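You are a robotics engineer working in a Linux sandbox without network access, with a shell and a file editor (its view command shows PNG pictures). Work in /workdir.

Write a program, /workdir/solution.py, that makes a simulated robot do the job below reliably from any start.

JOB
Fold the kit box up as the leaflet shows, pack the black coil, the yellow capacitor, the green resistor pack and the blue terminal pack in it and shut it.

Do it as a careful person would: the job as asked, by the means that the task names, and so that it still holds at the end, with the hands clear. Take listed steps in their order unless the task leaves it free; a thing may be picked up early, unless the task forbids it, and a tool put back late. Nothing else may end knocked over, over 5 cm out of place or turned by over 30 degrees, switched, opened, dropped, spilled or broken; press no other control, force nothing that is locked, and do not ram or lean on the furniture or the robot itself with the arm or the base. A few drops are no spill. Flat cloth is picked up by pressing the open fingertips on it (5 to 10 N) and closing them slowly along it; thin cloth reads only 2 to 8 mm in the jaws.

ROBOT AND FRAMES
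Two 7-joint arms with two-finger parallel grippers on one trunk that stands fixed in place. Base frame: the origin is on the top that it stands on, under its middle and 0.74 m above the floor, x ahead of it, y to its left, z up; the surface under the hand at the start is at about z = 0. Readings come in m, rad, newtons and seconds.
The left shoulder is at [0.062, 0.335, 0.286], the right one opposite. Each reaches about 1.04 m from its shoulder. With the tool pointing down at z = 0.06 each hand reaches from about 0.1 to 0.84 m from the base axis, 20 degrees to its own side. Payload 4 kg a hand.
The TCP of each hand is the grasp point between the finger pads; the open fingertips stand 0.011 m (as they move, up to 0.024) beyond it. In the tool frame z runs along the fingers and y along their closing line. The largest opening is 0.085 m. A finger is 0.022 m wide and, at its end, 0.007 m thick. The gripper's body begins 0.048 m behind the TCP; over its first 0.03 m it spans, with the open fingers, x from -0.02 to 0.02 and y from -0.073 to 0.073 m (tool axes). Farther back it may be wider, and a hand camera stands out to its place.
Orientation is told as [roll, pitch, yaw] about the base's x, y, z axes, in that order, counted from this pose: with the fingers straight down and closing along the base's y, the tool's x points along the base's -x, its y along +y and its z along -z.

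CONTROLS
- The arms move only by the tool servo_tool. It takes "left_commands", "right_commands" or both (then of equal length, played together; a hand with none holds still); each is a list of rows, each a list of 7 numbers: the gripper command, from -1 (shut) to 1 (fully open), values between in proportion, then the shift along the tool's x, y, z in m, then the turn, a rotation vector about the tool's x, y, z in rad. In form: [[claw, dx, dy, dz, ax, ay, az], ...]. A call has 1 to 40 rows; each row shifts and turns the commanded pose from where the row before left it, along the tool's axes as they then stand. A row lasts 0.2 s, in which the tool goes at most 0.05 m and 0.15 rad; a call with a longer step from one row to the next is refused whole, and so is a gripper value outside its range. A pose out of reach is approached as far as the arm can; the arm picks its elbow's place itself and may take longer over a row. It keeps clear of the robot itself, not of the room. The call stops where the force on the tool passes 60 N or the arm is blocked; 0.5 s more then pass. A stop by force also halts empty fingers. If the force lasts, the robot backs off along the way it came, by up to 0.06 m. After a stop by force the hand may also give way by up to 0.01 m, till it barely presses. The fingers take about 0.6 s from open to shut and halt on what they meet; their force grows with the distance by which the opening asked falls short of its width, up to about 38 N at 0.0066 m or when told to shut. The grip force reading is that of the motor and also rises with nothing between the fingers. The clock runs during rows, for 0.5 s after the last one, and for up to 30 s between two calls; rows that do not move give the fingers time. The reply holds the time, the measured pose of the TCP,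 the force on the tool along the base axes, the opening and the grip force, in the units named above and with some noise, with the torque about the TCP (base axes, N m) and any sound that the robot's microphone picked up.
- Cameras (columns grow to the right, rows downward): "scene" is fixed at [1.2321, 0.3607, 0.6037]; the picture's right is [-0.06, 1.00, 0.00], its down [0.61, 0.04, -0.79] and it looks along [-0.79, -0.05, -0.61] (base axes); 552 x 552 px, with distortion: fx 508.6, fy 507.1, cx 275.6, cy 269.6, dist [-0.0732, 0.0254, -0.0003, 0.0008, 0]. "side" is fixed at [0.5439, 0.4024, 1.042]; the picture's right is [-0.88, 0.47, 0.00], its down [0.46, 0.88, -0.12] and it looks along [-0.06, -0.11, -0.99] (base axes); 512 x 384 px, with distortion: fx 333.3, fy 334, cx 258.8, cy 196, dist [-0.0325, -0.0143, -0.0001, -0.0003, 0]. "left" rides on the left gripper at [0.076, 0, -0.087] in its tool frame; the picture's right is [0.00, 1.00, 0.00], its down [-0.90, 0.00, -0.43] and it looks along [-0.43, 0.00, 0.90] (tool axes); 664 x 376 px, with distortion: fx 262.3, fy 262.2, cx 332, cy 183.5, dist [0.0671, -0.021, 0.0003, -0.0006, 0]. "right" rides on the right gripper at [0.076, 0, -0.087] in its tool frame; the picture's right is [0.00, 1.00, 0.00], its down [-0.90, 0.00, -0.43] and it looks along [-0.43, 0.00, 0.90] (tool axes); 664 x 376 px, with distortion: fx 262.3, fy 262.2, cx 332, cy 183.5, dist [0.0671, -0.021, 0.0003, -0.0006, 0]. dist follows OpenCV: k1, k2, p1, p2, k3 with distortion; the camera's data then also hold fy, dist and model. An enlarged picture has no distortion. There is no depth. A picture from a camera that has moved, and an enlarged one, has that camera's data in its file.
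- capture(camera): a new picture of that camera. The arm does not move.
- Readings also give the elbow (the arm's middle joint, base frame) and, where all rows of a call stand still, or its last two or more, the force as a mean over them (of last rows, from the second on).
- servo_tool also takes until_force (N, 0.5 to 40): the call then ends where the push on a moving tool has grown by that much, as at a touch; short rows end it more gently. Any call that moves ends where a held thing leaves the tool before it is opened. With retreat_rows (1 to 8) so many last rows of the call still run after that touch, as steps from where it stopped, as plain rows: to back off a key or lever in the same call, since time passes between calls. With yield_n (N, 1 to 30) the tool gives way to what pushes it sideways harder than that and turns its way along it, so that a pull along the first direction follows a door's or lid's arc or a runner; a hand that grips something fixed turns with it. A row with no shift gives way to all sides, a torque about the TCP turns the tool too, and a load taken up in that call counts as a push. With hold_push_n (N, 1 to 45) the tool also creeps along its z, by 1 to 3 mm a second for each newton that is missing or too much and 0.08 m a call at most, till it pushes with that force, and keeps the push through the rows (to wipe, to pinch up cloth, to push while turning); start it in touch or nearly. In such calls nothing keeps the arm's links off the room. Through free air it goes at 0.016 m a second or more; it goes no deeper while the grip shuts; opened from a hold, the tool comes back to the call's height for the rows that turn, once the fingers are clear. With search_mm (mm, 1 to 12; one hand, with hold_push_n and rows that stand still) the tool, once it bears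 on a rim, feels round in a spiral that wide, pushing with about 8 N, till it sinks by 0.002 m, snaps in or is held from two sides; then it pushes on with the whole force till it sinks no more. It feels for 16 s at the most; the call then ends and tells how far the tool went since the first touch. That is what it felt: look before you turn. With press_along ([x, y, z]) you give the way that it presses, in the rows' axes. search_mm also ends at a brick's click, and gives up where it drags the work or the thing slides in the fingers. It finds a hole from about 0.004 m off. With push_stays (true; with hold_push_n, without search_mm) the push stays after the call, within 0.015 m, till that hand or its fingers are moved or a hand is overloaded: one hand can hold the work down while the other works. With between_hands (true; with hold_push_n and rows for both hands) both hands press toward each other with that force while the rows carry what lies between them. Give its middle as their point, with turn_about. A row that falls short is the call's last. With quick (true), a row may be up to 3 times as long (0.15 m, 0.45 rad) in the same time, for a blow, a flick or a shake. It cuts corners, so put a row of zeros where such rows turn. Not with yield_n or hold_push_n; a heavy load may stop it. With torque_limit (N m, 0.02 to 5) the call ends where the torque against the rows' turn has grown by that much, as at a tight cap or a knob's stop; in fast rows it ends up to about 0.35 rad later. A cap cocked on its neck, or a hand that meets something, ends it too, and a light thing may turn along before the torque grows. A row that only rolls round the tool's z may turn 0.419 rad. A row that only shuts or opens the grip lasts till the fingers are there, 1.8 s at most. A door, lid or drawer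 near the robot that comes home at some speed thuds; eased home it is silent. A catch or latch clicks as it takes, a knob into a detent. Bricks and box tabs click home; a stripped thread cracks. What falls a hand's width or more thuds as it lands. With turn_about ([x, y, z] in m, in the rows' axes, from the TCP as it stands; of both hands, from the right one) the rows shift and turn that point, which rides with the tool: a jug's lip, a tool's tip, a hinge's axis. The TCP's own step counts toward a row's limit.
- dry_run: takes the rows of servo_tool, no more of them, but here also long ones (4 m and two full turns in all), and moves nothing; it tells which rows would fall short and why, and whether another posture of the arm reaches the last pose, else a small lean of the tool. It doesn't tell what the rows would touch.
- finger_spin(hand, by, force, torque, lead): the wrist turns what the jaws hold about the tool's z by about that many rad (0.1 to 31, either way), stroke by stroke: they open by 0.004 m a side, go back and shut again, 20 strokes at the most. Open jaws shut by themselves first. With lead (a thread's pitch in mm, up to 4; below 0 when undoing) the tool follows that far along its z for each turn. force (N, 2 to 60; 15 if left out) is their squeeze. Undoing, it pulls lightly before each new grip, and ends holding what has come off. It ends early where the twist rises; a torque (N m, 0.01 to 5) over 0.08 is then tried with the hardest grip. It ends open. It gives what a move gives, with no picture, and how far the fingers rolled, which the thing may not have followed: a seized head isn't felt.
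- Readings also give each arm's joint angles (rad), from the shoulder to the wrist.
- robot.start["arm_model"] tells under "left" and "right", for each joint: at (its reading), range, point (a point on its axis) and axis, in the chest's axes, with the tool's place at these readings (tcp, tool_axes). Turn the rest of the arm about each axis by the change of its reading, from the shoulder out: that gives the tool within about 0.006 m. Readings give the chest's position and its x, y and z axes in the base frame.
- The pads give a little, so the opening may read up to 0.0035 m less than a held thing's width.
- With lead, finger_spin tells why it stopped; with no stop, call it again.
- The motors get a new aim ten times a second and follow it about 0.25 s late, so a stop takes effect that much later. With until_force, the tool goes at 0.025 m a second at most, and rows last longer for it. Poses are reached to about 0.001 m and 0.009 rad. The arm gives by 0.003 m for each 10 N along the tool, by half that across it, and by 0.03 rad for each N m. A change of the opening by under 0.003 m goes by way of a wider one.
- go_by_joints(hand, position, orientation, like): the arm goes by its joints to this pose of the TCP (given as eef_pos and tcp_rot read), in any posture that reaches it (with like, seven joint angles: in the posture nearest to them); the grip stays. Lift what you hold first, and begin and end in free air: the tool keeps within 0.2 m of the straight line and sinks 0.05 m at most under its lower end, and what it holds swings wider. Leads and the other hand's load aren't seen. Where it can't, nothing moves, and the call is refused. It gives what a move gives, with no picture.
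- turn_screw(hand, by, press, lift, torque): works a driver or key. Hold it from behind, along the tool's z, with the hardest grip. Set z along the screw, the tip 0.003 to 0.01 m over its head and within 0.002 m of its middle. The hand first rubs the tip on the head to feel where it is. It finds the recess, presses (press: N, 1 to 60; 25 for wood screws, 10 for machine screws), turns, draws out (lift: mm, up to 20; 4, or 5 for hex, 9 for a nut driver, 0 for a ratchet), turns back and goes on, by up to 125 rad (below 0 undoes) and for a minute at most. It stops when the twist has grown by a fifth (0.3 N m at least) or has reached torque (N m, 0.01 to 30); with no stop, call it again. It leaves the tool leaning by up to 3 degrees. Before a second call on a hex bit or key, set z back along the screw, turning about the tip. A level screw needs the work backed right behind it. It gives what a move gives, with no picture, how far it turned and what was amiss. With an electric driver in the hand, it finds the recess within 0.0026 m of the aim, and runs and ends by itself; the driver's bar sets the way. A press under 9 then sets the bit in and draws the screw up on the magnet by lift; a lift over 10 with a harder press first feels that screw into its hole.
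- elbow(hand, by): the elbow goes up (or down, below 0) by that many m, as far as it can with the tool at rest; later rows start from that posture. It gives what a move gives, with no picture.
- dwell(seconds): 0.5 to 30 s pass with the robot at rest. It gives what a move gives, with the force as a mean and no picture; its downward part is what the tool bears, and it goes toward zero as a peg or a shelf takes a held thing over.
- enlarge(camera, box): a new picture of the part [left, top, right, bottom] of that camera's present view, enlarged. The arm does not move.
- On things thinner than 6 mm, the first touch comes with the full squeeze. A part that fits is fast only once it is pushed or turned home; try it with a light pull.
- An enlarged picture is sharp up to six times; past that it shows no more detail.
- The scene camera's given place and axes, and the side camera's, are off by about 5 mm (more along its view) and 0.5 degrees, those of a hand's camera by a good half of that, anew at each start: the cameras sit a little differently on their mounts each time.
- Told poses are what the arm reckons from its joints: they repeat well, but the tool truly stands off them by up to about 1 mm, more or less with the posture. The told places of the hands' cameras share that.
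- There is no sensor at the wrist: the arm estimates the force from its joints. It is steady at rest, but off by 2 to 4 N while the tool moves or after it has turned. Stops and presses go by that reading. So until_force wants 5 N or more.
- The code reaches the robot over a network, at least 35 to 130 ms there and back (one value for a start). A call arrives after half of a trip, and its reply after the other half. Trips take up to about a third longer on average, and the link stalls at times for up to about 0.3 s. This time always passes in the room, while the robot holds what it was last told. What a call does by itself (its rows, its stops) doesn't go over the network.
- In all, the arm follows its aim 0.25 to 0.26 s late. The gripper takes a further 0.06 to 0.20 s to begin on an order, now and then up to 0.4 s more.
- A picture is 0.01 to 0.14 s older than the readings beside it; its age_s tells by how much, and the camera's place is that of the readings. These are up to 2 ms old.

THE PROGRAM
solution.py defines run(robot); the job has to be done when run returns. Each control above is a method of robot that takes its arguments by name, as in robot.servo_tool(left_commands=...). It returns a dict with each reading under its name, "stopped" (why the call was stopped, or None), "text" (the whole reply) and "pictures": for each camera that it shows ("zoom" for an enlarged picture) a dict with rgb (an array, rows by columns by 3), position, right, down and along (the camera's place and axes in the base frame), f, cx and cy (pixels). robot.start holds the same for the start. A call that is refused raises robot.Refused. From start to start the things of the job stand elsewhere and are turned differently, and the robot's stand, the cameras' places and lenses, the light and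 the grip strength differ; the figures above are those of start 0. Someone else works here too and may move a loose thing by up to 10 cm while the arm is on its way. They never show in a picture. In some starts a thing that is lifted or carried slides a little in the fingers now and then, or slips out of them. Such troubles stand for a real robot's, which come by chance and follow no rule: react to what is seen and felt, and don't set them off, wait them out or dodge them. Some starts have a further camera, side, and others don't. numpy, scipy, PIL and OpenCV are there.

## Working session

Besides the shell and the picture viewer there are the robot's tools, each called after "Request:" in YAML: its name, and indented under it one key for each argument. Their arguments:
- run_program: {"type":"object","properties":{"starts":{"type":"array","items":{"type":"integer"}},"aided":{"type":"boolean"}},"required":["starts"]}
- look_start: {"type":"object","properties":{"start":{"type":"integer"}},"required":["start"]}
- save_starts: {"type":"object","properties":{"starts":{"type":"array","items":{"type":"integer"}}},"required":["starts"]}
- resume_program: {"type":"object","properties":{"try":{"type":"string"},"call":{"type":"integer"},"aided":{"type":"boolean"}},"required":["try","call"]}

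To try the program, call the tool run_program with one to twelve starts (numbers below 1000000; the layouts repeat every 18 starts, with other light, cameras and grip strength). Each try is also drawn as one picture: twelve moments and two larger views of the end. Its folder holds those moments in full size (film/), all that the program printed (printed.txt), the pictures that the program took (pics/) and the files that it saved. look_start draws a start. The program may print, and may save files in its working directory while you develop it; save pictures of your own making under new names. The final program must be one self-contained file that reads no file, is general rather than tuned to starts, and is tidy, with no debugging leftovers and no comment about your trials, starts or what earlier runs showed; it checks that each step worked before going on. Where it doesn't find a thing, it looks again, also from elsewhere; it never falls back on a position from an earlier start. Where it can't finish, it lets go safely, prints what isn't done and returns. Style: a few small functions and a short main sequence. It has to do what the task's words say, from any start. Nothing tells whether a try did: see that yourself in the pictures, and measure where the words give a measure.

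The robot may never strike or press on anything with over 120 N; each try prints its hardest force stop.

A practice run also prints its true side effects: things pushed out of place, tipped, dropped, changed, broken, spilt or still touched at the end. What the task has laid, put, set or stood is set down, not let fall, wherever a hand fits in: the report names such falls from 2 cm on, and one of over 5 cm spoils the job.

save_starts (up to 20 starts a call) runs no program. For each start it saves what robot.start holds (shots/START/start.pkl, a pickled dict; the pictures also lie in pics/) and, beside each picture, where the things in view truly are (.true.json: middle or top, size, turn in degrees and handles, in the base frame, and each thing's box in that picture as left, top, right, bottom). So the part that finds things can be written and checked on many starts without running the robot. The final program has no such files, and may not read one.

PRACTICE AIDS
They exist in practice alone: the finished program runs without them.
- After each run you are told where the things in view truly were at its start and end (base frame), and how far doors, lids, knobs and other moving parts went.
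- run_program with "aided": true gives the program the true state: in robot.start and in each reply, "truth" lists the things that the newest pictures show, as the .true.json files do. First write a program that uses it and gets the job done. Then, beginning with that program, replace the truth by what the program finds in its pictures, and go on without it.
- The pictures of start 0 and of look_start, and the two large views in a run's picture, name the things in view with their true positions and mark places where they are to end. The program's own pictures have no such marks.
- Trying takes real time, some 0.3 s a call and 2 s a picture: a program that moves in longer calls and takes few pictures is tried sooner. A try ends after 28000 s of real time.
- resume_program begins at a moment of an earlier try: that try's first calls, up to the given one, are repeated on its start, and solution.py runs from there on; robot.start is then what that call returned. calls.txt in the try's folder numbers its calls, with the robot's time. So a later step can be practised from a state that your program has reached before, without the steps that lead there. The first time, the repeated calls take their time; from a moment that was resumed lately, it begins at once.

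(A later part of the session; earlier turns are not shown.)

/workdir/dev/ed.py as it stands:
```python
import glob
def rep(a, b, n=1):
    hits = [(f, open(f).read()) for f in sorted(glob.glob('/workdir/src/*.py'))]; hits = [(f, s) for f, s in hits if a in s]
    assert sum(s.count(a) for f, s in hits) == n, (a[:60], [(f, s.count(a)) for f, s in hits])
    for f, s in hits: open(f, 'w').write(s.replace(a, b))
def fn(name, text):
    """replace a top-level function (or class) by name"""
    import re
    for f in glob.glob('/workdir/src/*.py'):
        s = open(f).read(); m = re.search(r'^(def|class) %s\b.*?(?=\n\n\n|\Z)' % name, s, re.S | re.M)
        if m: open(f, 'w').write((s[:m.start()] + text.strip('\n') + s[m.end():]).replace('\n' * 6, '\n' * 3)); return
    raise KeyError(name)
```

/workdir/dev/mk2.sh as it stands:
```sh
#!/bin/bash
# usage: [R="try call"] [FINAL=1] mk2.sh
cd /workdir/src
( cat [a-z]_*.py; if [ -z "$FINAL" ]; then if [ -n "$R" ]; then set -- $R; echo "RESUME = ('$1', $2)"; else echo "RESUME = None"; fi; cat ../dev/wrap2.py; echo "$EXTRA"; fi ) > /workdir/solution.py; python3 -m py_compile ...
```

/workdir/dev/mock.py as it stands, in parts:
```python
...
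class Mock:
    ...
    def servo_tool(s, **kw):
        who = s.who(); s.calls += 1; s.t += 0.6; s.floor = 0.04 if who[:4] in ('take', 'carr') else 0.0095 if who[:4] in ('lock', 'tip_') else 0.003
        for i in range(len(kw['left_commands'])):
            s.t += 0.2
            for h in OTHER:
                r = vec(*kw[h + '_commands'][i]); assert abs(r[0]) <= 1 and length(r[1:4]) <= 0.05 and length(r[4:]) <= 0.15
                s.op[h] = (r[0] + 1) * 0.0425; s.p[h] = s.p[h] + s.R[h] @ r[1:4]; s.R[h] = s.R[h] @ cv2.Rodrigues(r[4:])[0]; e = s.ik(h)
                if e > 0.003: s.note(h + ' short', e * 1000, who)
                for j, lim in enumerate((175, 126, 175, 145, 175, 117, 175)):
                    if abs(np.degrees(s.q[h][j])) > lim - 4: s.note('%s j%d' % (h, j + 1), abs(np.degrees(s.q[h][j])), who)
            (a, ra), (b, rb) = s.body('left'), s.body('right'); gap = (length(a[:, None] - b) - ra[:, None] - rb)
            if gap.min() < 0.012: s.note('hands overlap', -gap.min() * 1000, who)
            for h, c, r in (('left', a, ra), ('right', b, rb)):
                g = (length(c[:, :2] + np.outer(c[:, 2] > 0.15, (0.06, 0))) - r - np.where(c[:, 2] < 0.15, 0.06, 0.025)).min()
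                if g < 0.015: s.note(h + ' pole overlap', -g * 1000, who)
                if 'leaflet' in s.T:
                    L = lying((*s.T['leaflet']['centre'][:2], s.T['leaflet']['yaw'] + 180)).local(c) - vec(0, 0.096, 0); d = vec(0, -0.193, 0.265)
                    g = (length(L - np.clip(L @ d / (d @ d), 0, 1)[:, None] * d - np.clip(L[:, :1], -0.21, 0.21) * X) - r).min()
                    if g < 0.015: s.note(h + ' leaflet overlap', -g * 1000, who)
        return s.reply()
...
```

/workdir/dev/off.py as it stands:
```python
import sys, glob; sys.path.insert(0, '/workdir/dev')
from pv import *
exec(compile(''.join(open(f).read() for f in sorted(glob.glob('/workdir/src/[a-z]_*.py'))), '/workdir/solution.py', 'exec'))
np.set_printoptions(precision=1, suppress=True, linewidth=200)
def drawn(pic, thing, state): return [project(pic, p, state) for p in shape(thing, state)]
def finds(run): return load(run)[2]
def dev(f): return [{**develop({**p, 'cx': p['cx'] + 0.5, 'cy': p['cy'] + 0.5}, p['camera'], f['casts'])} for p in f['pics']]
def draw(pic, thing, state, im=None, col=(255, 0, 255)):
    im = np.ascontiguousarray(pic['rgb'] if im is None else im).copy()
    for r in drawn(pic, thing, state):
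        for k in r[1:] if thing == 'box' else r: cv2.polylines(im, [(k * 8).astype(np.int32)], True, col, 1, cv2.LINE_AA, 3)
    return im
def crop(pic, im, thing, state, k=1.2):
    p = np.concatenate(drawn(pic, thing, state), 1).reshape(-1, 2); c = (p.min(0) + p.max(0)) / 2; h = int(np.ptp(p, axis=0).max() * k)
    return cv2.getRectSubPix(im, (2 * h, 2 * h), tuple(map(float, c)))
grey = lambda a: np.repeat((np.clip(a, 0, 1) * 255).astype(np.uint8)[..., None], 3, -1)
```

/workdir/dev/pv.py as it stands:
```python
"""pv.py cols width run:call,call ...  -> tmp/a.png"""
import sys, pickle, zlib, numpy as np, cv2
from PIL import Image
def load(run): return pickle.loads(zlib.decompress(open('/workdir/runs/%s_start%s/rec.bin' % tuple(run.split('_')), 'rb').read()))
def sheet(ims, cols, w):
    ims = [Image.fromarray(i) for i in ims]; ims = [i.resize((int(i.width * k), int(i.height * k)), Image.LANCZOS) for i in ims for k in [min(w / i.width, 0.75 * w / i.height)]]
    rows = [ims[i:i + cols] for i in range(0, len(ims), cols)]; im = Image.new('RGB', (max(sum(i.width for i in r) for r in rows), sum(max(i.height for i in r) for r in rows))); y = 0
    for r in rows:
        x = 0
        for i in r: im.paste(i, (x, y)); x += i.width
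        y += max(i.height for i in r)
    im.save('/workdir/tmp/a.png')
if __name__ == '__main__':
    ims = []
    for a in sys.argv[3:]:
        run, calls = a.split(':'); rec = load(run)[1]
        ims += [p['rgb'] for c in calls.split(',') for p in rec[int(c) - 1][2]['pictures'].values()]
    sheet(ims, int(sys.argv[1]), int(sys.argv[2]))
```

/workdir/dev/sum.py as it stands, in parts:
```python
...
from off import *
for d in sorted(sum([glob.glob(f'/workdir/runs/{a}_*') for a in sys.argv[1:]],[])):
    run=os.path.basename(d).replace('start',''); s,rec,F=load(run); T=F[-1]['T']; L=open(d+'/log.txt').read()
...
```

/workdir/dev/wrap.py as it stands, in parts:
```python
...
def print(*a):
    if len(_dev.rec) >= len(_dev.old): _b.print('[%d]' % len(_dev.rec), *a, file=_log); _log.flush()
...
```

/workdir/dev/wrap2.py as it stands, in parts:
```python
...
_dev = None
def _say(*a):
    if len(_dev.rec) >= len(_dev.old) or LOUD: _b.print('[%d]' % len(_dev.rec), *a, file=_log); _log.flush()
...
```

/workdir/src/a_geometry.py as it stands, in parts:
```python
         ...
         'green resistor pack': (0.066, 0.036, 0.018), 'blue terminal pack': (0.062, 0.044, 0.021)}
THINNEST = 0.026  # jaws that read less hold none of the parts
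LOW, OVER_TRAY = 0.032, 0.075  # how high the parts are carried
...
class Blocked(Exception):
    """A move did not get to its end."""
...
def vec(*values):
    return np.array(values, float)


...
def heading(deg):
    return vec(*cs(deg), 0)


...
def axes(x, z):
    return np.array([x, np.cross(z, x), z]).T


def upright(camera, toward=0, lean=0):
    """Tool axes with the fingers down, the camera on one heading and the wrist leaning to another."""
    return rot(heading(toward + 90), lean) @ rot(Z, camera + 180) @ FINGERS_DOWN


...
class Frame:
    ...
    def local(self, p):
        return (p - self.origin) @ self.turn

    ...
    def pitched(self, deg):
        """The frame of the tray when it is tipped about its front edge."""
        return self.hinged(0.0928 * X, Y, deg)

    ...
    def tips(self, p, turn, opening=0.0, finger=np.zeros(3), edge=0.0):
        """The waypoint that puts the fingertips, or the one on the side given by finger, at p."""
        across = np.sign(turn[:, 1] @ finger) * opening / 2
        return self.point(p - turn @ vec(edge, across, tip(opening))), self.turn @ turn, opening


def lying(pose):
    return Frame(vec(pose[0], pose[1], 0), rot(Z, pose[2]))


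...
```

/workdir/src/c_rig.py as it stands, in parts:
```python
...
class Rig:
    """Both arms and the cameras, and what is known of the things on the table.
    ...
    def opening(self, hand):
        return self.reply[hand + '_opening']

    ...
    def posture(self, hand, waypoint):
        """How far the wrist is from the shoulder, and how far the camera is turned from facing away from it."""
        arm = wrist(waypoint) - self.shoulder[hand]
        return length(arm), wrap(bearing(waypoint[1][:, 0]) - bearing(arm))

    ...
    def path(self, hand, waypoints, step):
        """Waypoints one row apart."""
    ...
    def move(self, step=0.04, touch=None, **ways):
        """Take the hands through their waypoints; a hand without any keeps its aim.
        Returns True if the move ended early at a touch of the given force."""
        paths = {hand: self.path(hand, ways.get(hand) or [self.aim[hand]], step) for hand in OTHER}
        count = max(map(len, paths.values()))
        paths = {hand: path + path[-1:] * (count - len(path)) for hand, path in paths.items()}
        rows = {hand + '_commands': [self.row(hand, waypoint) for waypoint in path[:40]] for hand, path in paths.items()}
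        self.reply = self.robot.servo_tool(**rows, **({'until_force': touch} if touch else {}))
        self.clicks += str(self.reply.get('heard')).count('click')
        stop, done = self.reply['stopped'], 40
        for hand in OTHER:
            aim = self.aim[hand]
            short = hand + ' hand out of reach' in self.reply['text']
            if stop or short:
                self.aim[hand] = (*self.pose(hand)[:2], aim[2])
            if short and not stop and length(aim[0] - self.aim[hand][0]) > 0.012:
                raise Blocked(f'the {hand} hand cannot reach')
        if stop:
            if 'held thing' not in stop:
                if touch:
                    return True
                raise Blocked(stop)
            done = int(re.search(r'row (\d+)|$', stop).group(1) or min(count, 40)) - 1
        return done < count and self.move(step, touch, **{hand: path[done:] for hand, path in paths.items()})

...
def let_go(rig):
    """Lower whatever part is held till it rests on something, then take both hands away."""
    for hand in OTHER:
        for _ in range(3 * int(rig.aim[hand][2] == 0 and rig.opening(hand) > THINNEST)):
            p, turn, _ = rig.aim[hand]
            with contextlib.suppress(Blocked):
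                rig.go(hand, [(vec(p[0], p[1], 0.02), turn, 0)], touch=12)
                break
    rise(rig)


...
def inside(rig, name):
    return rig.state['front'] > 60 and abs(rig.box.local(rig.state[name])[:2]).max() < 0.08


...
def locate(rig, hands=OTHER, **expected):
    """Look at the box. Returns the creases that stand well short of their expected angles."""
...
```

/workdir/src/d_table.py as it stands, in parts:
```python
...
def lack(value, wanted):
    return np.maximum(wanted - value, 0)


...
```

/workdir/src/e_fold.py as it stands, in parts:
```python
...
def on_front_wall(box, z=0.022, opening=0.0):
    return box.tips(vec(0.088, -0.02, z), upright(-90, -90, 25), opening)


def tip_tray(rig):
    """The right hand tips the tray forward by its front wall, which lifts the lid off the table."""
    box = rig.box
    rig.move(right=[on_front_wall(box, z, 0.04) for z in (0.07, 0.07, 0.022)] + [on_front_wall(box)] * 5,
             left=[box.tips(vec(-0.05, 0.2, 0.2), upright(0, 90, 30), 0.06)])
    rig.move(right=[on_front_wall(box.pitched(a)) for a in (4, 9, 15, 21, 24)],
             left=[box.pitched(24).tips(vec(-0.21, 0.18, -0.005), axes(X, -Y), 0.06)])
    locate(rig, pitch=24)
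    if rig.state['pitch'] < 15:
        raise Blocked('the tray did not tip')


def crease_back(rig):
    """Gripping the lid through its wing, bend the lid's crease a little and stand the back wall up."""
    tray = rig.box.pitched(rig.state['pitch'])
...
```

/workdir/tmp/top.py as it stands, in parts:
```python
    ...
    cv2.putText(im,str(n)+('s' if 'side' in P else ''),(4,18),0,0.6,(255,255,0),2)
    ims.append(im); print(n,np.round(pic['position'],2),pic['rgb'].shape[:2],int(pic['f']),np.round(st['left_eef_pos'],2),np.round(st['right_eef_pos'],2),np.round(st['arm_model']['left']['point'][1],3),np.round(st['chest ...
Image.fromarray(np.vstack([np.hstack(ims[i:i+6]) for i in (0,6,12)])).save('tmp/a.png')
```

```bash
cd /workdir; cp -r src keep/src059; for d in runs/059_*; do echo $d $(cat $d/printed.txt | head -5); done; python3 dev/sum.py 059
```

```text
runs/059_start360 pack was broken off: the blue terminal pack slipped out
runs/059_start362
runs/059_start363 crease_lid was broken off: stopped in row 7 (right hand): the arm was blocked (upper arm on something outside); the commanded pose is now the measured one
runs/059_start365
runs/059_start367
runs/059_start368
runs/059_start369 put_aside was broken off: the black coil slipped out pack was broken off: the black coil slipped out pack was broken off: the black coil slipped out
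runs/059_start370
runs/059_start371
runs/059_start372 pack was broken off: the black coil slipped out
runs/059_start373
runs/059_start376
059_360 L0     F 29@pinned:2[116] 29@bend_side:3[97] 28@pinned:2[91] | slides 1 carries 9 looks 2 pinned 4 wall 5 tips 1 shuts 1
059_362 L2     F 34@pinned:2[76] 34@bend_ears:8[81] 34@bend_ears:8[80] | slides 1 carries 6 looks 2 pinned 4 wall 5 tips 1 shuts 1
059_363 L3     F 32@pinned:2[41] 31@bend_ears:8[71] 31@bend_ears:8[70] | slides 1 carries 4 looks 2 pinned 4 wall 6 tips 2 shuts 1
      [104] 201s tip_tray:5 L60 F-0,-0,1 R10 F-1,0,-2 STOP stopped in row 7 (right hand): the arm was blocked (upper arm on something outside); the c | 
059_365 L5     F 30@bend_side:3[78] 30@hook:8[77] 30@hook:3[76] | slides 1 carries 7 looks 1 pinned 4 wall 5 tips 1 shuts 1
059_367 L7     F 32@hook:3[78] 32@pinned:2[74] 32@hook:8[79] | slides 1 carries 7 looks 1 pinned 4 wall 5 tips 1 shuts 1
059_368 L8     F 30@bend_side:3[59] 30@hook:8[58] 30@pinned:2[78] | slides 1 carries 5 looks 1 pinned 4 wall 5 tips 1 shuts 1
059_369 L9     F 30@hook:3[101] 30@pinned:2[97] 30@hook:8[102] | slides 1 carries 12 looks 4 pinned 4 wall 5 tips 1 shuts 1
059_370 L10     F 33@pinned:2[83] 32@hook:8[88] 32@bend_side:3[89] | slides 2 carries 7 looks 1 pinned 4 wall 10 tips 1 shuts 1
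059_371 L11     F 32@hook:8[46] 32@hook:3[45] 32@pinned:2[41] | slides 1 carries 5 looks 1 pinned 4 wall 5 tips 1 shuts 1
059_372 L12     F 30@bend_ears:8[70] 30@pinned:2[66] 30@bend_ears:8[71] | slides 1 carries 7 looks 2 pinned 4 wall 5 tips 1 shuts 1
059_373 L13     F 33@hook:8[46] 33@hook:3[45] 32@bend_ears:8[70] | slides 1 carries 5 looks 1 pinned 4 wall 5 tips 1 shuts 1
059_376 L16     F 32@bend_side:3[47] 32@hook:8[46] 32@hook:3[45] | slides 1 carries 5 looks 1 pinned 4 wall 6 tips 1 shuts 1
```

```bash
cd /workdir; for s in 360 372; do echo == $s; grep -n -B6 -A22 "let_go\|HELD.*carry\|carry.*HELD" runs/059_start$s/log.txt | cut -c1-170 | head -40; done; echo == 369; grep "carry\|take:\|see black" runs/059_start369/log.txt | cut -c1-150 | head -60
```

```text
== 360
210-[238]    see green [66 83] at 430 174 132.1 
211-[238]    see blue [77 0] at 761 316 59.3 
212-[241] 402s take:5 L66 F1,0,1 R85 F-0,0,-0 | 
213-[243]    see blue [82 85] at 763 315 59.3 
214-[244] 406s take:15 L44 F1,0,1 R85 F-0,0,-0 | 
215-[245]    see blue [77] at 761 316 60.0 
216:[246] 408s carry:13 L0 F1,0,2 R85 F-1,0,-0 HELD | 
217-[247] 410s carry:13 L0 F1,-0,1 R85 F-0,0,-0 | 
218-[248] 412s rise:3 L60 F-0,1,-0 R85 F-0,0,-0 | 
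219-[249] 414s rise:3 L75 F-0,0,-0 R85 F-0,0,-0 | 
220-[250] 419s look_round:6 L75 F1,0,1 R85 F-0,0,0 | 
221-[251] 422s look_round:6 L75 F1,-0,1 R85 F-0,-0,-0 | 
222-[254] 426s look_round:8 L85 F-0,-1,1 R85 F-1,-0,-1 | 
223-[257]    see box [63 64 83 88 85] at 468 203 -4.2 front 89 top 82 inner 98 back 31 lid 18 flap 47 lw 53 ls 92 lfe 87 lbe 83 rw 54 rs 90 rfe 85 rbe 86 
224-[258] 428s hover:11 L85 F-1,-0,2 R85 F-2,0,-1 | 
225-[261]    see box [91 87 85] at 467 203 -4.2 front 89 top 82 inner 98 back 30 lid 18 flap 48 lw 53 ls 92 lfe 86 lbe 84 rw 54 rs 90 rfe 85 rbe 86 
226-[262] 432s not_packed:2 L85 F-1,1,0 R85 F-0,0,-1 | 
227-[264]    see black [73 84] at 429 242 -21.0 
228-[264]    see yello [57 79] at 500 158 -47.5 
229-[264]    see green [68 82] at 429 173 132.4 
230-[264]    see blue [0 0; 83 0] at 742 310 56.5 
231-[267] 435s take:5 L66 F1,0,1 R85 F-0,-0,-1 | 
232-[269]    see blue [82 85] at 744 309 56.7 
233-[270] 438s take:15 L44 F-0,0,0 R85 F-0,-0,-1 | 
234-[271]    see blue [75] at 742 309 57.3 
235-[272] 441s carry:13 L44 F-0,1,-0 R85 F-0,-0,-1 | 
236-[274]    see box [95 79] at 467 203 -3.9 front 91 top 82 inner 98 back 30 lid 17 flap 47 lw 52 ls 91 lfe 86 lbe 84 rw 54 rs 90 rfe 87 rbe 86 
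237-[275]    see blue [64] at 501 235 39.6 
238-[276] 445s set_down:2 L44 F-0,-0,1 R85 F-0,0,0 | 
== 372
115-[122] 264s hover:11 L85 F0,0,-0 R85 F0,1,-0 | 
116-[125]    see box [94 86 83] at 453 187 -1.1 front 89 top 81 inner 98 back 31 lid 16 flap 42 lw 53 ls 92 lfe 85 lbe 83 rw 52 rs 89 rfe 83 rbe 83 
117-[129] 269s take:5 L71 F1,-0,1 R85 F-1,-1,1 | 
118-[131]    see black [86 75] at 879 169 167.0 
119-[132] 273s take:15 L48 F0,1,2 R85 F-1,-2,1 | 
120-[133]    see black [81] at 880 167 168.5 
121:[134] 275s carry:13 L0 F0,1,2 R85 F0,-2,-0 HELD | 
122-[135] 276s carry:13 L0 F3,0,2 R85 F0,-1,0 | 
123-[136] 279s rise:3 L60 F2,1,1 R85 F-0,-2,-1 | 
124-[137] 281s rise:3 L76 F2,1,1 R85 F-0,-1,-0 | 
125-[138] 284s look_round:6 L75 F1,1,-0 R85 F-0,-1,-1 | 
126-[139] 288s look_round:6 L76 F1,0,-1 R85 F-1,-3,0 | 
127-[142] 292s look_round:8 L85 F1,1,-0 R85 F0,-1,-1 | 
128-[145]    see box [59 50 94 81 83] at 454 187 -0.9 front 89 top 81 inner 98 back 31 lid 16 flap 42 lw 53 ls 92 lfe 85 lbe 83 rw 52 rs 89 rfe 83 rbe 83 
129-[146] 294s hover:11 L85 F0,1,1 R85 F0,-1,-1 | 
130-[149]    see box [95 87 82] at 453 187 -1.1 front 89 top 80 inner 98 back 31 lid 17 flap 42 lw 53 ls 91 lfe 85 lbe 84 rw 52 rs 89 rfe 83 rbe 84 
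131-[150] 298s not_packed:2 L85 F2,2,2 R85 F-1,-1,-1 | 
132-[152]    see black [0 0; 90 0] at 864 170 170.4 
133-[152]    see yello [75 0] at 723 341 0.7 
134-[152]    see green [85 0] at 815 307 -7.4 
135-[152]    see blue [85 0] at 721 30 65.0 
136-[156] 302s take:5 L71 F1,0,1 R85 F-0,-0,0 | 
137-[158]    see black [84 76] at 866 170 170.5 
138-[159] 306s take:15 L48 F2,2,3 R85 F0,-2,-1 | 
139-[160]    see black [77] at 865 167 169.3 
140-[161] 308s carry:13 L48 F2,-1,0 R85 F-1,-1,-1 | 
141-[162] 310s set_down:2 L48 F1,2,0 R85 F-1,-0,1 | 
142-[163] 312s set_down:3 L56 F0,1,-1 R85 F-1,-0,-0 | 
143-[164] 314s rise:3 L72 F-0,1,-0 R85 F-2,0,1 | 
== 369
[12]    see black [0 0 0 0 0; 0 0 85 85 86] at 683 207 142.3 
[17]    see black [86] at 682 207 141.7 
[20] 34s take:5 L70 F5,1,-2 R85 F-4,0,6 | 
[22]    see black [74 86] at 681 207 142.8 
[23] 38s take:15 L48 F4,2,-2 R85 F-2,1,6 | 
[24]    see black [66] at 681 210 140.8 
[25] 41s carry:13 L0 F5,0,-1 R85 F-3,0,6 HELD | 
[26] 41s carry:13 L0 F6,0,-0 R85 F-3,0,7 | 
[41]    see black [16; 85] at 706 289 -30.7 
[44] 62s take:5 L70 F4,0,-1 R85 F-4,0,7 | 
[46]    see black [79 83] at 706 289 -33.8 
[47] 65s take:15 L48 F5,1,-0 R85 F-4,1,6 | 
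[48]    see black [70] at 706 292 -30.4 
[49] 67s carry:13 L48 F5,1,-3 R85 F-3,1,6 | 
[57]    see black [85] at 721 332 -25.4 
[60] 79s take:5 L54 F-0,-1,1 R85 F0,-0,0 | 
[63] 83s take:15 L32 F1,-1,1 R85 F1,-1,-0 | 
[65] 85s carry:13 L32 F-0,0,0 R85 F0,-1,-0 | 
[73]    see black [85] at 721 332 -25.3 
[83]    see black [85] at 721 332 -25.3 
[96]    see black [85] at 721 332 -25.1 
[109]    see black [85] at 721 332 -25.3 
[121]    see black [85] at 721 332 -25.3 
[133]    see black [85] at 721 332 -25.1 
[157]    see black [85] at 721 332 -25.0 
[184] 325s take:5 L70 F2,-1,0 R85 F0,1,0 | 
[186]    see black [76 82] at 720 332 -28.6 
[187] 329s take:15 L47 F3,-2,-0 R85 F-1,1,0 | 
[188]    see black [73] at 721 334 -26.2 
[189] 331s carry:13 L0 F3,-0,-1 R85 F-0,0,1 HELD | 
[190] 334s carry:13 L0 F2,0,-0 R85 F0,1,1 | 
[207]    see black [0 0; 85 0] at 716 327 -23.5 
[210] 359s take:5 L70 F2,-2,-0 R85 F-2,1,2 | 
[212]    see black [78 83] at 716 327 -29.2 
[213] 363s take:15 L47 F3,-1,0 R85 F-2,0,1 | 
[214]    see black [73] at 717 329 -26.8 
[215] 366s carry:13 L0 F2,-2,-1 R85 F0,1,2 HELD | 
[216] 367s carry:13 L0 F2,-2,0 R85 F-1,1,1 | 
[233]    see black [0 0; 85 0] at 660 310 -34.9 
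[236] 390s take:5 L70 F2,-1,0 R85 F0,2,0 | 
[238]    see black [80 86] at 660 310 -34.0 
[239] 394s take:15 L48 F2,-0,1 R85 F-0,2,0 | 
[240]    see black [75] at 661 313 -34.6 
[241] 396s carry:13 L48 F2,0,-2 R85 F1,1,1 | 
[244]    see black [64] at 413 248 -78.3 
[254]    see black [75 85] at 410 245 -73.1 
[257] 416s take:5 L54 F-1,0,-0 R85 F-2,-1,-1 | 
[260] 420s take:15 L32 F-0,0,1 R85 F-1,-1,-2 | 
[262] 423s carry:13 L32 F1,-0,1 R85 F-2,-0,-1 | 
[275]    see black [75 85] at 410 245 -72.1 
[278] 442s take:5 L58 F-1,-1,0 R85 F2,-0,0 | 
[281] 446s take:15 L36 F-0,1,2 R85 F2,0,0 | 
[283] 449s carry:13 L36 F0,1,-1 R85 F2,-0,0 | 
[296]    see black [75 85] at 410 245 -71.9 
[299] 466s take:5 L66 F-2,-0,-2 R85 F-2,1,-0 | 
[302] 470s take:15 L44 F-0,-1,-1 R85 F-3,1,0 | 
[304] 475s carry:13 L44 F-0,-1,0 R85 F-2,1,0 | 
[320]    see black [78 85] at 411 245 -73.5 
```

```bash
cd /workdir; grep -n -B4 -A14 "STOP" runs/059_start363/log.txt | cut -c1-200; python3 tmp/j.py 059_363 103 104 105 106; cat tmp/j.py; ls runs/059_start363/film
```

```text
97-[102]    see yello [40; 42] at 835 238 91.7 
98-[102]    see green [88] at 580 14 162.7 
99-[102]    see blue [77] at 760 162 14.6 
100-[103] 199s tip_tray:3 L60 F1,-3,0 R10 F-2,2,-3 | 
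101:[104] 201s tip_tray:5 L60 F-0,-0,1 R10 F-1,0,-2 STOP stopped in row 7 (right hand): the arm was blocked (upper arm on something outside); the c | 
102-[105] 203s crease_lid:6 L40 F-3,0,-1 R10 F1,1,-2 | 
103-[106] 206s set_tray_down:2 L0 F-1,-3,-0 R40 F0,3,-1 | 
104-[107] 209s rise:3 L60 F-1,-2,-0 R60 F-3,1,0 | 
105-[108] 210s rise:3 L75 F-0,-2,-0 R75 F-2,1,-1 | 
106-[109] 216s look_round:6 L75 F-0,-2,0 R75 F-1,-1,-1 | 
107-[110] 219s look_round:6 L75 F1,-1,2 R75 F-2,0,-2 | 
108-[113] 224s look_round:8 L85 F-0,-2,-1 R85 F0,1,-1 | 
109-[116]    see box [78 71 95 90 93] at 467 208 -1.0 front 91 top 81 inner 98 ls 92 lfe 88 lbe 83 rs 90 rfe 86 rbe 83 
110-[117] 226s hover:11 L85 F0,-1,1 R85 F-2,0,-3 | 
111-[120]    see box [50 62 59] at 466 209 -1.2 front 89 top 81 inner 98 back 23 lid 9 flap 42 lw 52 ls 92 lfe 88 lbe 84 rw 52 rs 90 rfe 84 rbe 85 
112-[121]    see black [86] at 759 327 75.1 
113-[121]    see yello [42; 47] at 834 232 90.5 
114-[121]    see green [86] at 580 14 162.4 
115-[121]    see blue [77] at 760 162 14.2 
103 l p[0.42 0.42 0.22] e[0.18 0.47 0.66] j[-48  27 -20  99 -18  71  38] r p[0.55 0.18 0.04] e[ 0.32 -0.08  0.5 ] j[ 45  59  17  67 -48  49 -99]
104 l p[0.34 0.42 0.16] e[0.21 0.62 0.55] j[-61  51 -17 100 -24  85  47] r p[0.57 0.18 0.06] e[ 0.41 -0.11  0.35] j[  33   80   15   17  -48   90 -123]
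105 l p[0.35 0.51 0.2 ] e[0.2  0.63 0.55] j[-64  52 -15  83 -22 102  44] r p[0.58 0.18 0.06] e[ 0.41 -0.11  0.36] j[  33   80   15   18  -48   89 -123]
106 l p[0.42 0.41 0.3 ] e[0.12 0.37 0.7 ] j[-29  10 -20  98   4  72   9] r p[0.55 0.18 0.12] e[ 0.3  -0.09  0.53] j[  46   54   19   64  -43   56 -105]
import sys; sys.path.insert(0,'/workdir/dev')
from pv import load
import numpy as np
np.set_printoptions(precision=2, suppress=True, linewidth=200)
s,rec,_=load(sys.argv[1])
for n in map(int,sys.argv[2:]):
    r=rec[n-1][2] if n else s
    print(n,*[('%s p%s e%s j%s'%(h[0],np.array(r[h+'_eef_pos']),np.array(r[h+'_elbow']),np.degrees(r[h+'_joint angles']).round().astype(int))) for h in ('left','right')])
00_0s.png
01_27s.png
02_55s.png
03_84s.png
04_112s.png
05_137s.png
06_178s.png
07_219s.png
08_254s.png
09_339s.png
10_396s.png
11_443s.png
```

```bash
cd /workdir; cat > tmp/el.py <<'E'
import sys,os,re,glob; sys.path.insert(0,'/workdir/dev')
from off import *
for d in sorted(sum([glob.glob(f'/workdir/runs/{a}_*') for a in sys.argv[1:]],[])):
    run=os.path.basename(d).replace('start',''); s,rec,F=load(run); L=open(d+'/log.txt').read()
    who=dict((int(n),w) for n,w in re.findall(r'\[(\d+)\] \d+s (\w+):\d+',L)); best={}
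    for n,(nm,k,r) in enumerate(rec,1):
        if n in who and not isinstance(r,str):
            for h in ('left','right'):
                z=r[h+'_elbow'][2]; key=h[0]+':'+who[n]
                if z<best.get(key,(9,))[0]: best[key]=(z,np.degrees(r[h+'_joint angles'][3]))
            if r.get('stopped') and 'held thing' in r['stopped'] and who[n]=='carry': print('      ',n,len(k['left_commands']),r['stopped'][:150],np.round(r['left_eef_pos'],3).tolist(),r.get('heard'))
    b=[f['now']['box'] for f in F if f['who']=='tip_tray'][0]
    print(run,'L%d'%(int(run[4:])%18),'%.3f %.3f %.0f'%tuple(b),*['%s %.0f/%.0f'%(k,v[0]*1000,v[1]) for k,v in sorted(best.items(),key=lambda a:a[1]) if k[2:8]!='crease'][:4])
E
python3 tmp/el.py 058 059
```

```text
058_302 L14 0.316 0.023 -37 l:take 370/66 l:tip_tray 390/96 l:rise 398/64 l:set_down 426/70
058_303 L15 0.450 0.157 -2 l:take 369/26 r:tip_tray 422/45 l:tip_tray 427/108 r:wall 465/58
058_305 L17 0.459 0.215 -0 l:take 329/29 r:tip_tray 360/21 l:set_down 424/38 l:tip_tray 430/100
058_307 L1 0.454 0.155 -5 l:take 396/36 l:set_down 428/38 l:tip_tray 431/105 r:tip_tray 434/49
058_310 L4 0.459 0.185 -6 l:take 402/44 r:tip_tray 417/43 l:tip_tray 422/98 l:set_down 442/45
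058_312 L6 0.453 0.164 -3 l:take 393/29 l:tip_tray 424/104 r:tip_tray 427/45 l:set_down 455/46
       246 10 stopped in row 6 (left hand): the held thing left the tool; the commanded pose is now the measured one [0.666, 0.283, 0.077] None
059_360 L0 0.470 0.202 -4 l:take 381/34 r:tip_tray 388/32 l:tip_tray 408/95 r:wall 432/44
059_362 L2 0.455 0.164 -5 l:take 353/29 r:tip_tray 428/46 l:tip_tray 431/104 l:slide 460/54
059_363 L3 0.465 0.204 -1 r:tip_tray 353/19 l:take 400/34 l:tip_tray 426/99 r:wall 427/41
059_365 L5 0.461 0.183 -4 l:take 370/41 r:tip_tray 413/41 l:set_down 418/42 l:tip_tray 426/100
059_367 L7 0.457 0.171 -5 l:take 398/29 l:tip_tray 424/100 r:tip_tray 426/45 l:set_down 456/48
059_368 L8 0.451 0.159 -1 l:take 395/29 l:tip_tray 407/108 r:tip_tray 417/42 r:wall 470/59
       25 5 stopped in row 5 (left hand): the held thing left the tool; the commanded pose is now the measured one [0.72, 0.33, 0.06] None
       189 11 stopped in row 7 (left hand): the held thing left the tool; the commanded pose is now the measured one [0.606, 0.299, 0.099] None
       215 11 stopped in row 9 (left hand): the held thing left the tool; the commanded pose is now the measured one [0.551, 0.281, 0.103] None
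059_369 L9 0.455 0.206 0 r:tip_tray 372/26 l:take 410/32 l:tip_tray 417/102 l:set_down 433/40
059_370 L10 0.456 0.165 -6 l:take 417/46 r:slide 420/38 l:tip_tray 421/100 r:tip_tray 438/48
059_371 L11 0.450 0.186 -1 r:tip_tray 403/37 l:take 407/38 l:tip_tray 415/104 r:wall 457/53
       134 5 stopped in row 5 (left hand): the held thing left the tool; the commanded pose is now the measured one [0.719, 0.181, 0.059] None
059_372 L12 0.453 0.187 -2 l:take 385/35 r:tip_tray 399/36 l:tip_tray 425/103 r:wall 446/51
059_373 L13 0.446 0.174 -4 l:take 383/32 l:tip_tray 418/103 r:tip_tray 432/46 r:wall 469/57
059_376 L16 0.454 0.165 -6 l:take 415/45 l:tip_tray 423/101 r:tip_tray 438/49 r:wall 470/58
```

View /workdir/runs/059_start363/film.png

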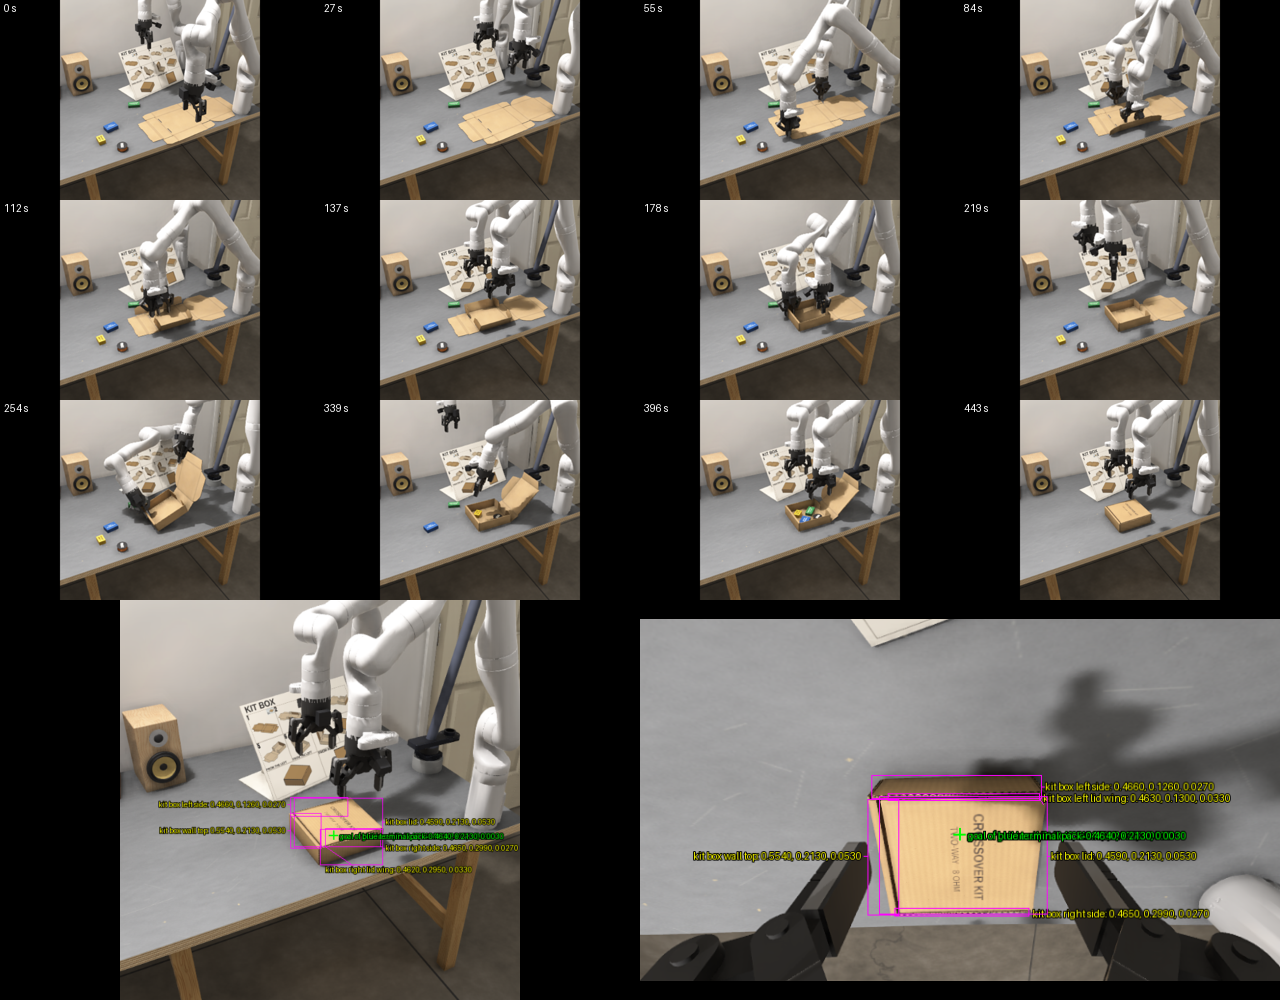

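```bash
cd /workdir/src; PYTHONPATH=../dev python3 - <<'E'
from ed import *
fn('tip_tray','''def tip_tray(rig):
    """The right hand tips the tray forward by its front wall, which lifts the lid off the table.
    Where its arm would have to stretch out low for that, it draws the tray back as well."""
    box, pose = rig.box, rig.state['box']
    back = min(0.05, 1.2 * lack(0.68, rig.posture('right', on_front_wall(box.pitched(24)))[0])) * heading(pose[2])
    rig.move(right=[on_front_wall(box, z, 0.04) for z in (0.07, 0.07, 0.022)] + [on_front_wall(box)] * 5,
             left=[box.tips(vec(-0.05, 0.2, 0.2), upright(0, 90, 30), 0.06)])
    rig.state['box'] = pose - back
    rig.move(right=[on_front_wall(lying(pose - back * a / 24).pitched(a)) for a in (4, 9, 15, 21, 24)],
             left=[rig.box.pitched(24).tips(vec(-0.21, 0.18, -0.005), axes(X, -Y), 0.06)])
    locate(rig, pitch=24)
    if rig.state['pitch'] < 15:
        raise Blocked('the tray did not tip')
''')
rep("THINNEST = 0.026","THINNEST = 0.013",1)
rep("rig.aim[hand][2] == 0 and rig.opening(hand) > THINNEST)","rig.aim[hand][2] == 0 and rig.opening(hand) > 2 * THINNEST)",1)
E
cd ..; cat > tmp/x.py <<'E'
import sys; sys.path.insert(0,'/workdir/dev')
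from off import *
import types
for run in '059_363 059_360 059_371 059_376 058_302 058_305'.split():
    s,rec,F=load(run); rig=Rig(types.SimpleNamespace(start=s)); b=[f['now']['box'] for f in F if f['who']=='tip_tray'][0]
    print(run, rig.posture('right', on_front_wall(lying(b).pitched(24))))
E
python3 tmp/x.py; grep -n "set_tray_down" -A12 runs/059_start373/log.txt | cut -c1-120;  grep -n "set_tray_down" -A6 runs/059_start376/log.txt | cut -c1-120
cat > tmp/drop.py <<'E'
_go, _rng, _drops = Rig.go, np.random.default_rng(SEED), {}
def go(rig, hand, waypoints, touch=None):
    f = _sys._getframe(1)
    if f.f_code.co_name == 'carry' and f.f_back.f_code.co_name == 'pack' and len(_dev.rec) >= len(_dev.old):
        name = f.f_locals['name']; _drops[name] = _drops.get(name, 0) + 1
        if _drops[name] <= NDROP and not inside(rig, name):
            waypoints = rig.path(hand, waypoints, 0.04); thr = _rng.uniform(*RANGE)
            k = next((i for i, w in enumerate(waypoints) if abs(rig.box.local(w[0])[:2]).max() < thr), len(waypoints) - 1)
            waypoints = [(*w[:2], rig.opening(hand) + 0.004 if k <= i < k + 2 else 0) for i, w in enumerate(waypoints + waypoints[-1:] * 6)]
            _say('FORCED DROP', name, round(thr, 3))
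    return _go(rig, hand, waypoints, touch)
Rig.go = go
E
```

```text
059_363 (np.float64(0.7253781856397479), np.float64(-132.69186995257067))
059_360 (np.float64(0.712659634631349), np.float64(-135.45666818341317))
059_371 (np.float64(0.7031949632377054), np.float64(-132.15145897977084))
059_376 (np.float64(0.6737769612362313), np.float64(-134.97079058469106))
058_302 (np.float64(0.3494749189473682), np.float64(-153.86252427912837))
058_305 (np.float64(0.728406062241461), np.float64(-133.19054514899847))
114:[121] 256s set_tray_down:2 L0 F1,0,1 R40 F-0,-1,2 | 
115-[122] 259s hover:11 L85 F-0,0,-0 R85 F1,-2,2 | 
116-[125]    see box [91 90 85] at 444 175 -3.7 front 88 top 81 inner 98 back 32 lid 16 flap 43 lw 52 ls 91 lfe 86 lbe 8
117-[128] 263s take:5 L70 F1,2,1 R85 F0,-1,1 | 
118-[130]    see black [84 82] at 664 323 96.1 
119-[131] 267s take:15 L48 F1,-0,2 R85 F0,-0,1 | 
120-[132]    see black [79] at 665 325 96.5 
121-[133] 270s carry:13 L48 F1,-0,-2 R85 F1,-0,1 | 
122-[135]    see box [90 63] at 443 175 -3.7 front 88 top 81 inner 98 back 31 lid 18 flap 45 lw 51 ls 90 lfe 85 lbe 85 r
123-[136]    see black [64] at 407 217 36.1 
124-[137] 274s set_down:2 L48 F3,1,-0 R85 F0,0,0 | 
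125-[138] 277s set_down:3 L56 F1,-0,-1 R85 F1,-1,1 | 
126-[139] 279s rise:3 L71 F0,-2,-1 R85 F1,-1,0 | 
115:[122] 260s set_tray_down:2 L0 F-2,2,1 R40 F2,1,-1 | 
116-[123] 263s hover:11 L85 F1,3,-0 R85 F2,0,-0 | 
117-[126]    see box [89 90 80] at 450 164 -6.6 front 87 top 82 inner 98 back 32 lid 14 flap 42 lw 54 ls 90 lfe 85 lbe 8
118-[129] 267s take:5 L70 F-0,3,1 R85 F0,1,-1 | 
119-[131]    see black [89 84] at 729 54 103.6 
120-[132] 271s take:15 L48 F0,5,1 R85 F0,1,-1 | 
121-[133]    see black [77] at 728 55 105.4 
```

```bash
cd /workdir; R="059_start373 125" EXTRA="SEED, NDROP, RANGE = 1, 2, (0.08, 0.17)
$(cat tmp/drop.py)" dev/mk2.sh
```

```text
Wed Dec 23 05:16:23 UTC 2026
```

Request:
resume_program:
  try: "059_start373"
  call: 125
  aided: true

```text
start 373: the program ran to its end; ended at 752 s after 368 calls; force stops 0; side effects: kit posts was dropped, not set down; blue terminal pack was let fall 5 cm into its place; picture: runs/060_start373/film.png
truly, at the start (base frame, m): kit box middle [0.428, 0.177, 0.002], turned 86.0 degrees; black coil middle [0.666, 0.323, 0.011], turned -84.0 degrees; kit box inside top [0.426, 0.177, 0.003], turned 86.0 degrees; yellow capacitor middle [0.771, 0.206, 0.011], turned -178.0 degrees; green resistor pack middle [0.731, 0.107, 0.009], turned -41.0 degrees; blue terminal pack middle [0.886, 0.166, 0.011], turned 166.0 degrees; leaflet middle [0.405, -0.159, 0.133], turned 173.0 degrees; kit box right side middle [0.437, 0.289, 0.002], turned to 0.0 degrees (shut 90.0, open 0.0); kit box right front ear middle [0.554, 0.28, 0.002], turned to -0.0 degrees (shut 90.0, open 0.0); kit box left side middle [0.419, 0.065, 0.002], turned to 0.0 degrees (shut 90.0, open 0.0); kit box right back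 ear middle [0.32, 0.298, 0.002], turned to 0.0 degrees (shut 90.0, open 0.0); kit box left back ear middle [0.303, 0.074, 0.002], turned to 0.0 degrees (shut 90.0, open 0.0); kit box left front ear middle [0.536, 0.056, 0.002], turned to -0.0 degrees (shut 90.0, open 0.0); kit box front wall middle [0.545, 0.168, 0.002], turned to -0.0 degrees (shut 90.0, open 0.0); kit box wall top middle [0.574, 0.166, 0.002], turned to -0.0 degrees (shut 90.0, open 0.0); kit box left lid wing middle [0.188, 0.093, 0.002], turned to 0.0 degrees (shut 90.0, open 0.0)
truly, at the end (base frame, m): kit box middle [0.416, 0.178, 0.002], turned 59.0 degrees; black coil middle [0.408, 0.224, 0.014], turned -163.0 degrees; kit box inside top [0.414, 0.179, 0.003], turned 59.0 degrees; yellow capacitor middle [0.427, 0.124, 0.014], turned -77.0 degrees; green resistor pack middle [0.37, 0.166, 0.012], turned 14.0 degrees; blue terminal pack middle [0.548, 0.172, 0.022], turned -124.0 degrees; kit box wall top middle [0.492, 0.132, 0.052], turned to 92.5 degrees (shut 90.0, open 0.0); kit box inner wall middle [0.488, 0.134, 0.027], turned to 86.7 degrees (shut 90.0, open 0.0); kit box left side middle [0.371, 0.104, 0.027], turned to 89.6 degrees (shut 90.0, open 0.0); kit box right side middle [0.461, 0.252, 0.027], turned to 89.6 degrees (shut 90.0, open 0.0); kit box front wall middle [0.494, 0.13, 0.027], turned to 89.4 degrees (shut 90.0, open 0.0); kit box left front ear middle [0.462, 0.083, 0.027], turned to 89.6 degrees (shut 90.0, open 0.0); kit box right front ear middle [0.521, 0.181, 0.027], turned to 89.6 degrees (shut 90.0, open 0.0); kit box left back ear middle [0.307, 0.176, 0.027], turned to 83.1 degrees (shut 90.0, open 0.0); kit box right back ear middle [0.368, 0.276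, 0.027], turned to 82.9 degrees (shut 90.0, open 0.0); kit box back wall middle [0.317, 0.239, 0.008], turned to 15.0 degrees (shut 90.0, open 0.0)
truly, parts that move: kit box right side turns from 90 (shut) to 0 (open) degrees: 0 at the start, 0 to 90.5 on the way, 89.6 at the end; kit box right front ear turns from 90 (shut) to 0 (open) degrees: -0 at the start, -10.8 to 112 on the way, 89.6 at the end; kit box left side turns from 90 (shut) to 0 (open) degrees: 0 at the start, 0 to 90.2 on the way, 89.6 at the end; kit box right back ear turns from 90 (shut) to 0 (open) degrees: 0 at the start, -10.8 to 89.4 on the way, 82.9 at the end; kit box left back ear turns from 90 (shut) to 0 (open) degrees: 0 at the start, -10.8 to 84.2 on the way, 83.1 at the end; kit box left front ear turns from 90 (shut) to 0 (open) degrees: -0 at the start, -10.8 to 108.3 on the way, 89.6 at the end; kit box front wall turns from 90 (shut) to 0 (open) degrees: -0 at the start, -0 to 91.2 on the way, 89.4 at the end; kit box wall top turns from 90 (shut) to 0 (open) degrees: -0 at the start, -0 to 96.9 on the way, 92.5 at the end
pack was broken off: the black coil slipped out
pack was broken off: the black coil slipped out
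pack was broken off: the black coil slipped out
pack was broken off: the yellow capacitor slipped out
pack was broken off: the yellow capacitor slipped out
pack was broken off: the green resistor pack slipped out
pack was broken off: the green resistor pack slipped out
pack was broken off: the blue terminal pack slipped out
pack was broken off: the blue terminal pack slipped out
Stopped: these parts are not in the box: blue terminal pack. Not done: pack the parts, shut the box.
```

```bash
cd /workdir; cat > tmp/dl.sh <<'E'
grep -E "FORCED|(carry|take|set_down|rise|let_go|nudge|push)[a-z_]*:.*\| .*\(|LOST|STOP" runs/$1/log.txt | sed -E 's/ F-?[0-9],-?[0-9],-?[0-9] / /g; s/stopped in row//; s/the force on the tool//' | cut -c1-170
E
bash tmp/dl.sh 060_start373 | head -90
```

```text
[128] 274s take:5 L70 R85 | front=90 leafl(405,-159,133 y173 t0) back=30
[132] FORCED DROP black coil 0.126
[133] 282s carry:13 L0 R85 | black(538,285,11 y-96 t0) lid=18
[156] 314s take:15 L59 F-3,-7,28 R85 | box(451,196,2 y-5 t1) black(541,302,10 y-94 t0) top=92 inner=87 back=26
[157]    see black [35; 26] err -4.4 -17.4 0.0 LOST
[157] FORCED DROP black coil 0.166
[158] 318s carry:13 L0 R85 | box(449,200,2 y-4 t0)
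[181] 350s take:15 L72 F0,0,14 R85 | box(455,206,18 y-4 t11) black(542,314,11 y-98 t0)
[183] 352s carry:13 L0 R85 | box(437,201,2 y-20 t0) black(537,300,11 y-98 t0) lid=15
[206] 380s take:15 L0 F0,-2,31 R85 | box(405,244,76 y-19 t59)
[207] 384s rise:3 L60 R85 | box(408,177,2 y-28 t0) black(543,319,11 y-100 t0)
[222] 401s carry:13 L48 R85 | black(390,228,86 y-163 t0)
[226] 405s set_down:2 L48 R85 | black(389,228,14 y-163 t0)
[242] FORCED DROP yellow capacitor 0.093
[243] 431s carry:13 L0 R85 | yello(495,54,11 y-76 t0)
[267] FORCED DROP yellow capacitor 0.165
[291] 489s take:15 L32 F-2,-2,12 R85 | box(415,175,2 y-24 t0)
[293] 491s carry:13 L32 R85 | box(412,176,2 y-25 t0) yello(425,125,78 y-71 t1)
[297] 495s set_down:2 L32 R85 STOP  2 (left hand):  changed by as much as was asked; the c | yello(426,125,14 y-71 t1)
[313] FORCED DROP green resistor pack 0.108
[314] 520s carry:13 L0 R85 | green(542,134,9 y-8 t0)
[338] FORCED DROP green resistor pack 0.118
[364] 582s carry:13 L36 R85 | green(366,160,84 y20 t0)
[368] 586s set_down:2 L36 R85 | green(366,160,12 y20 t0)
[384] 606s take:15 L0 R85 | blue(826,215,11 y154 t0)
[399] FORCED DROP blue terminal pack 0.154
[400] 628s carry:13 L0 R85 | blue(580,197,11 y-173 t0)
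[424] FORCED DROP blue terminal pack 0.117
[425] 660s carry:13 L0 R85 | blue(551,169,22 y-148 t90)
[447]    see blue [29 7; 12 16] err -24.9 1.1 -0.6 LOST
[461] 711s take:15 L68 R85 | box(422,170,2 y-34 t0) black(416,216,14 y-166 t0) yello(431,116,14 y-80 t0) blue(547,172,22 y-124 t91) back=15
[463] 719s rise:3 L83 R85 | box(416,178,2 y-31 t0)
[475]    see blue [30 20; 29 16] err -11.2 -2.6 -25.3 LOST
[484]    see blue [19 28 21 9 37; 16 29 32 18 25] err -11.2 -2.6 -25.3 LOST
```

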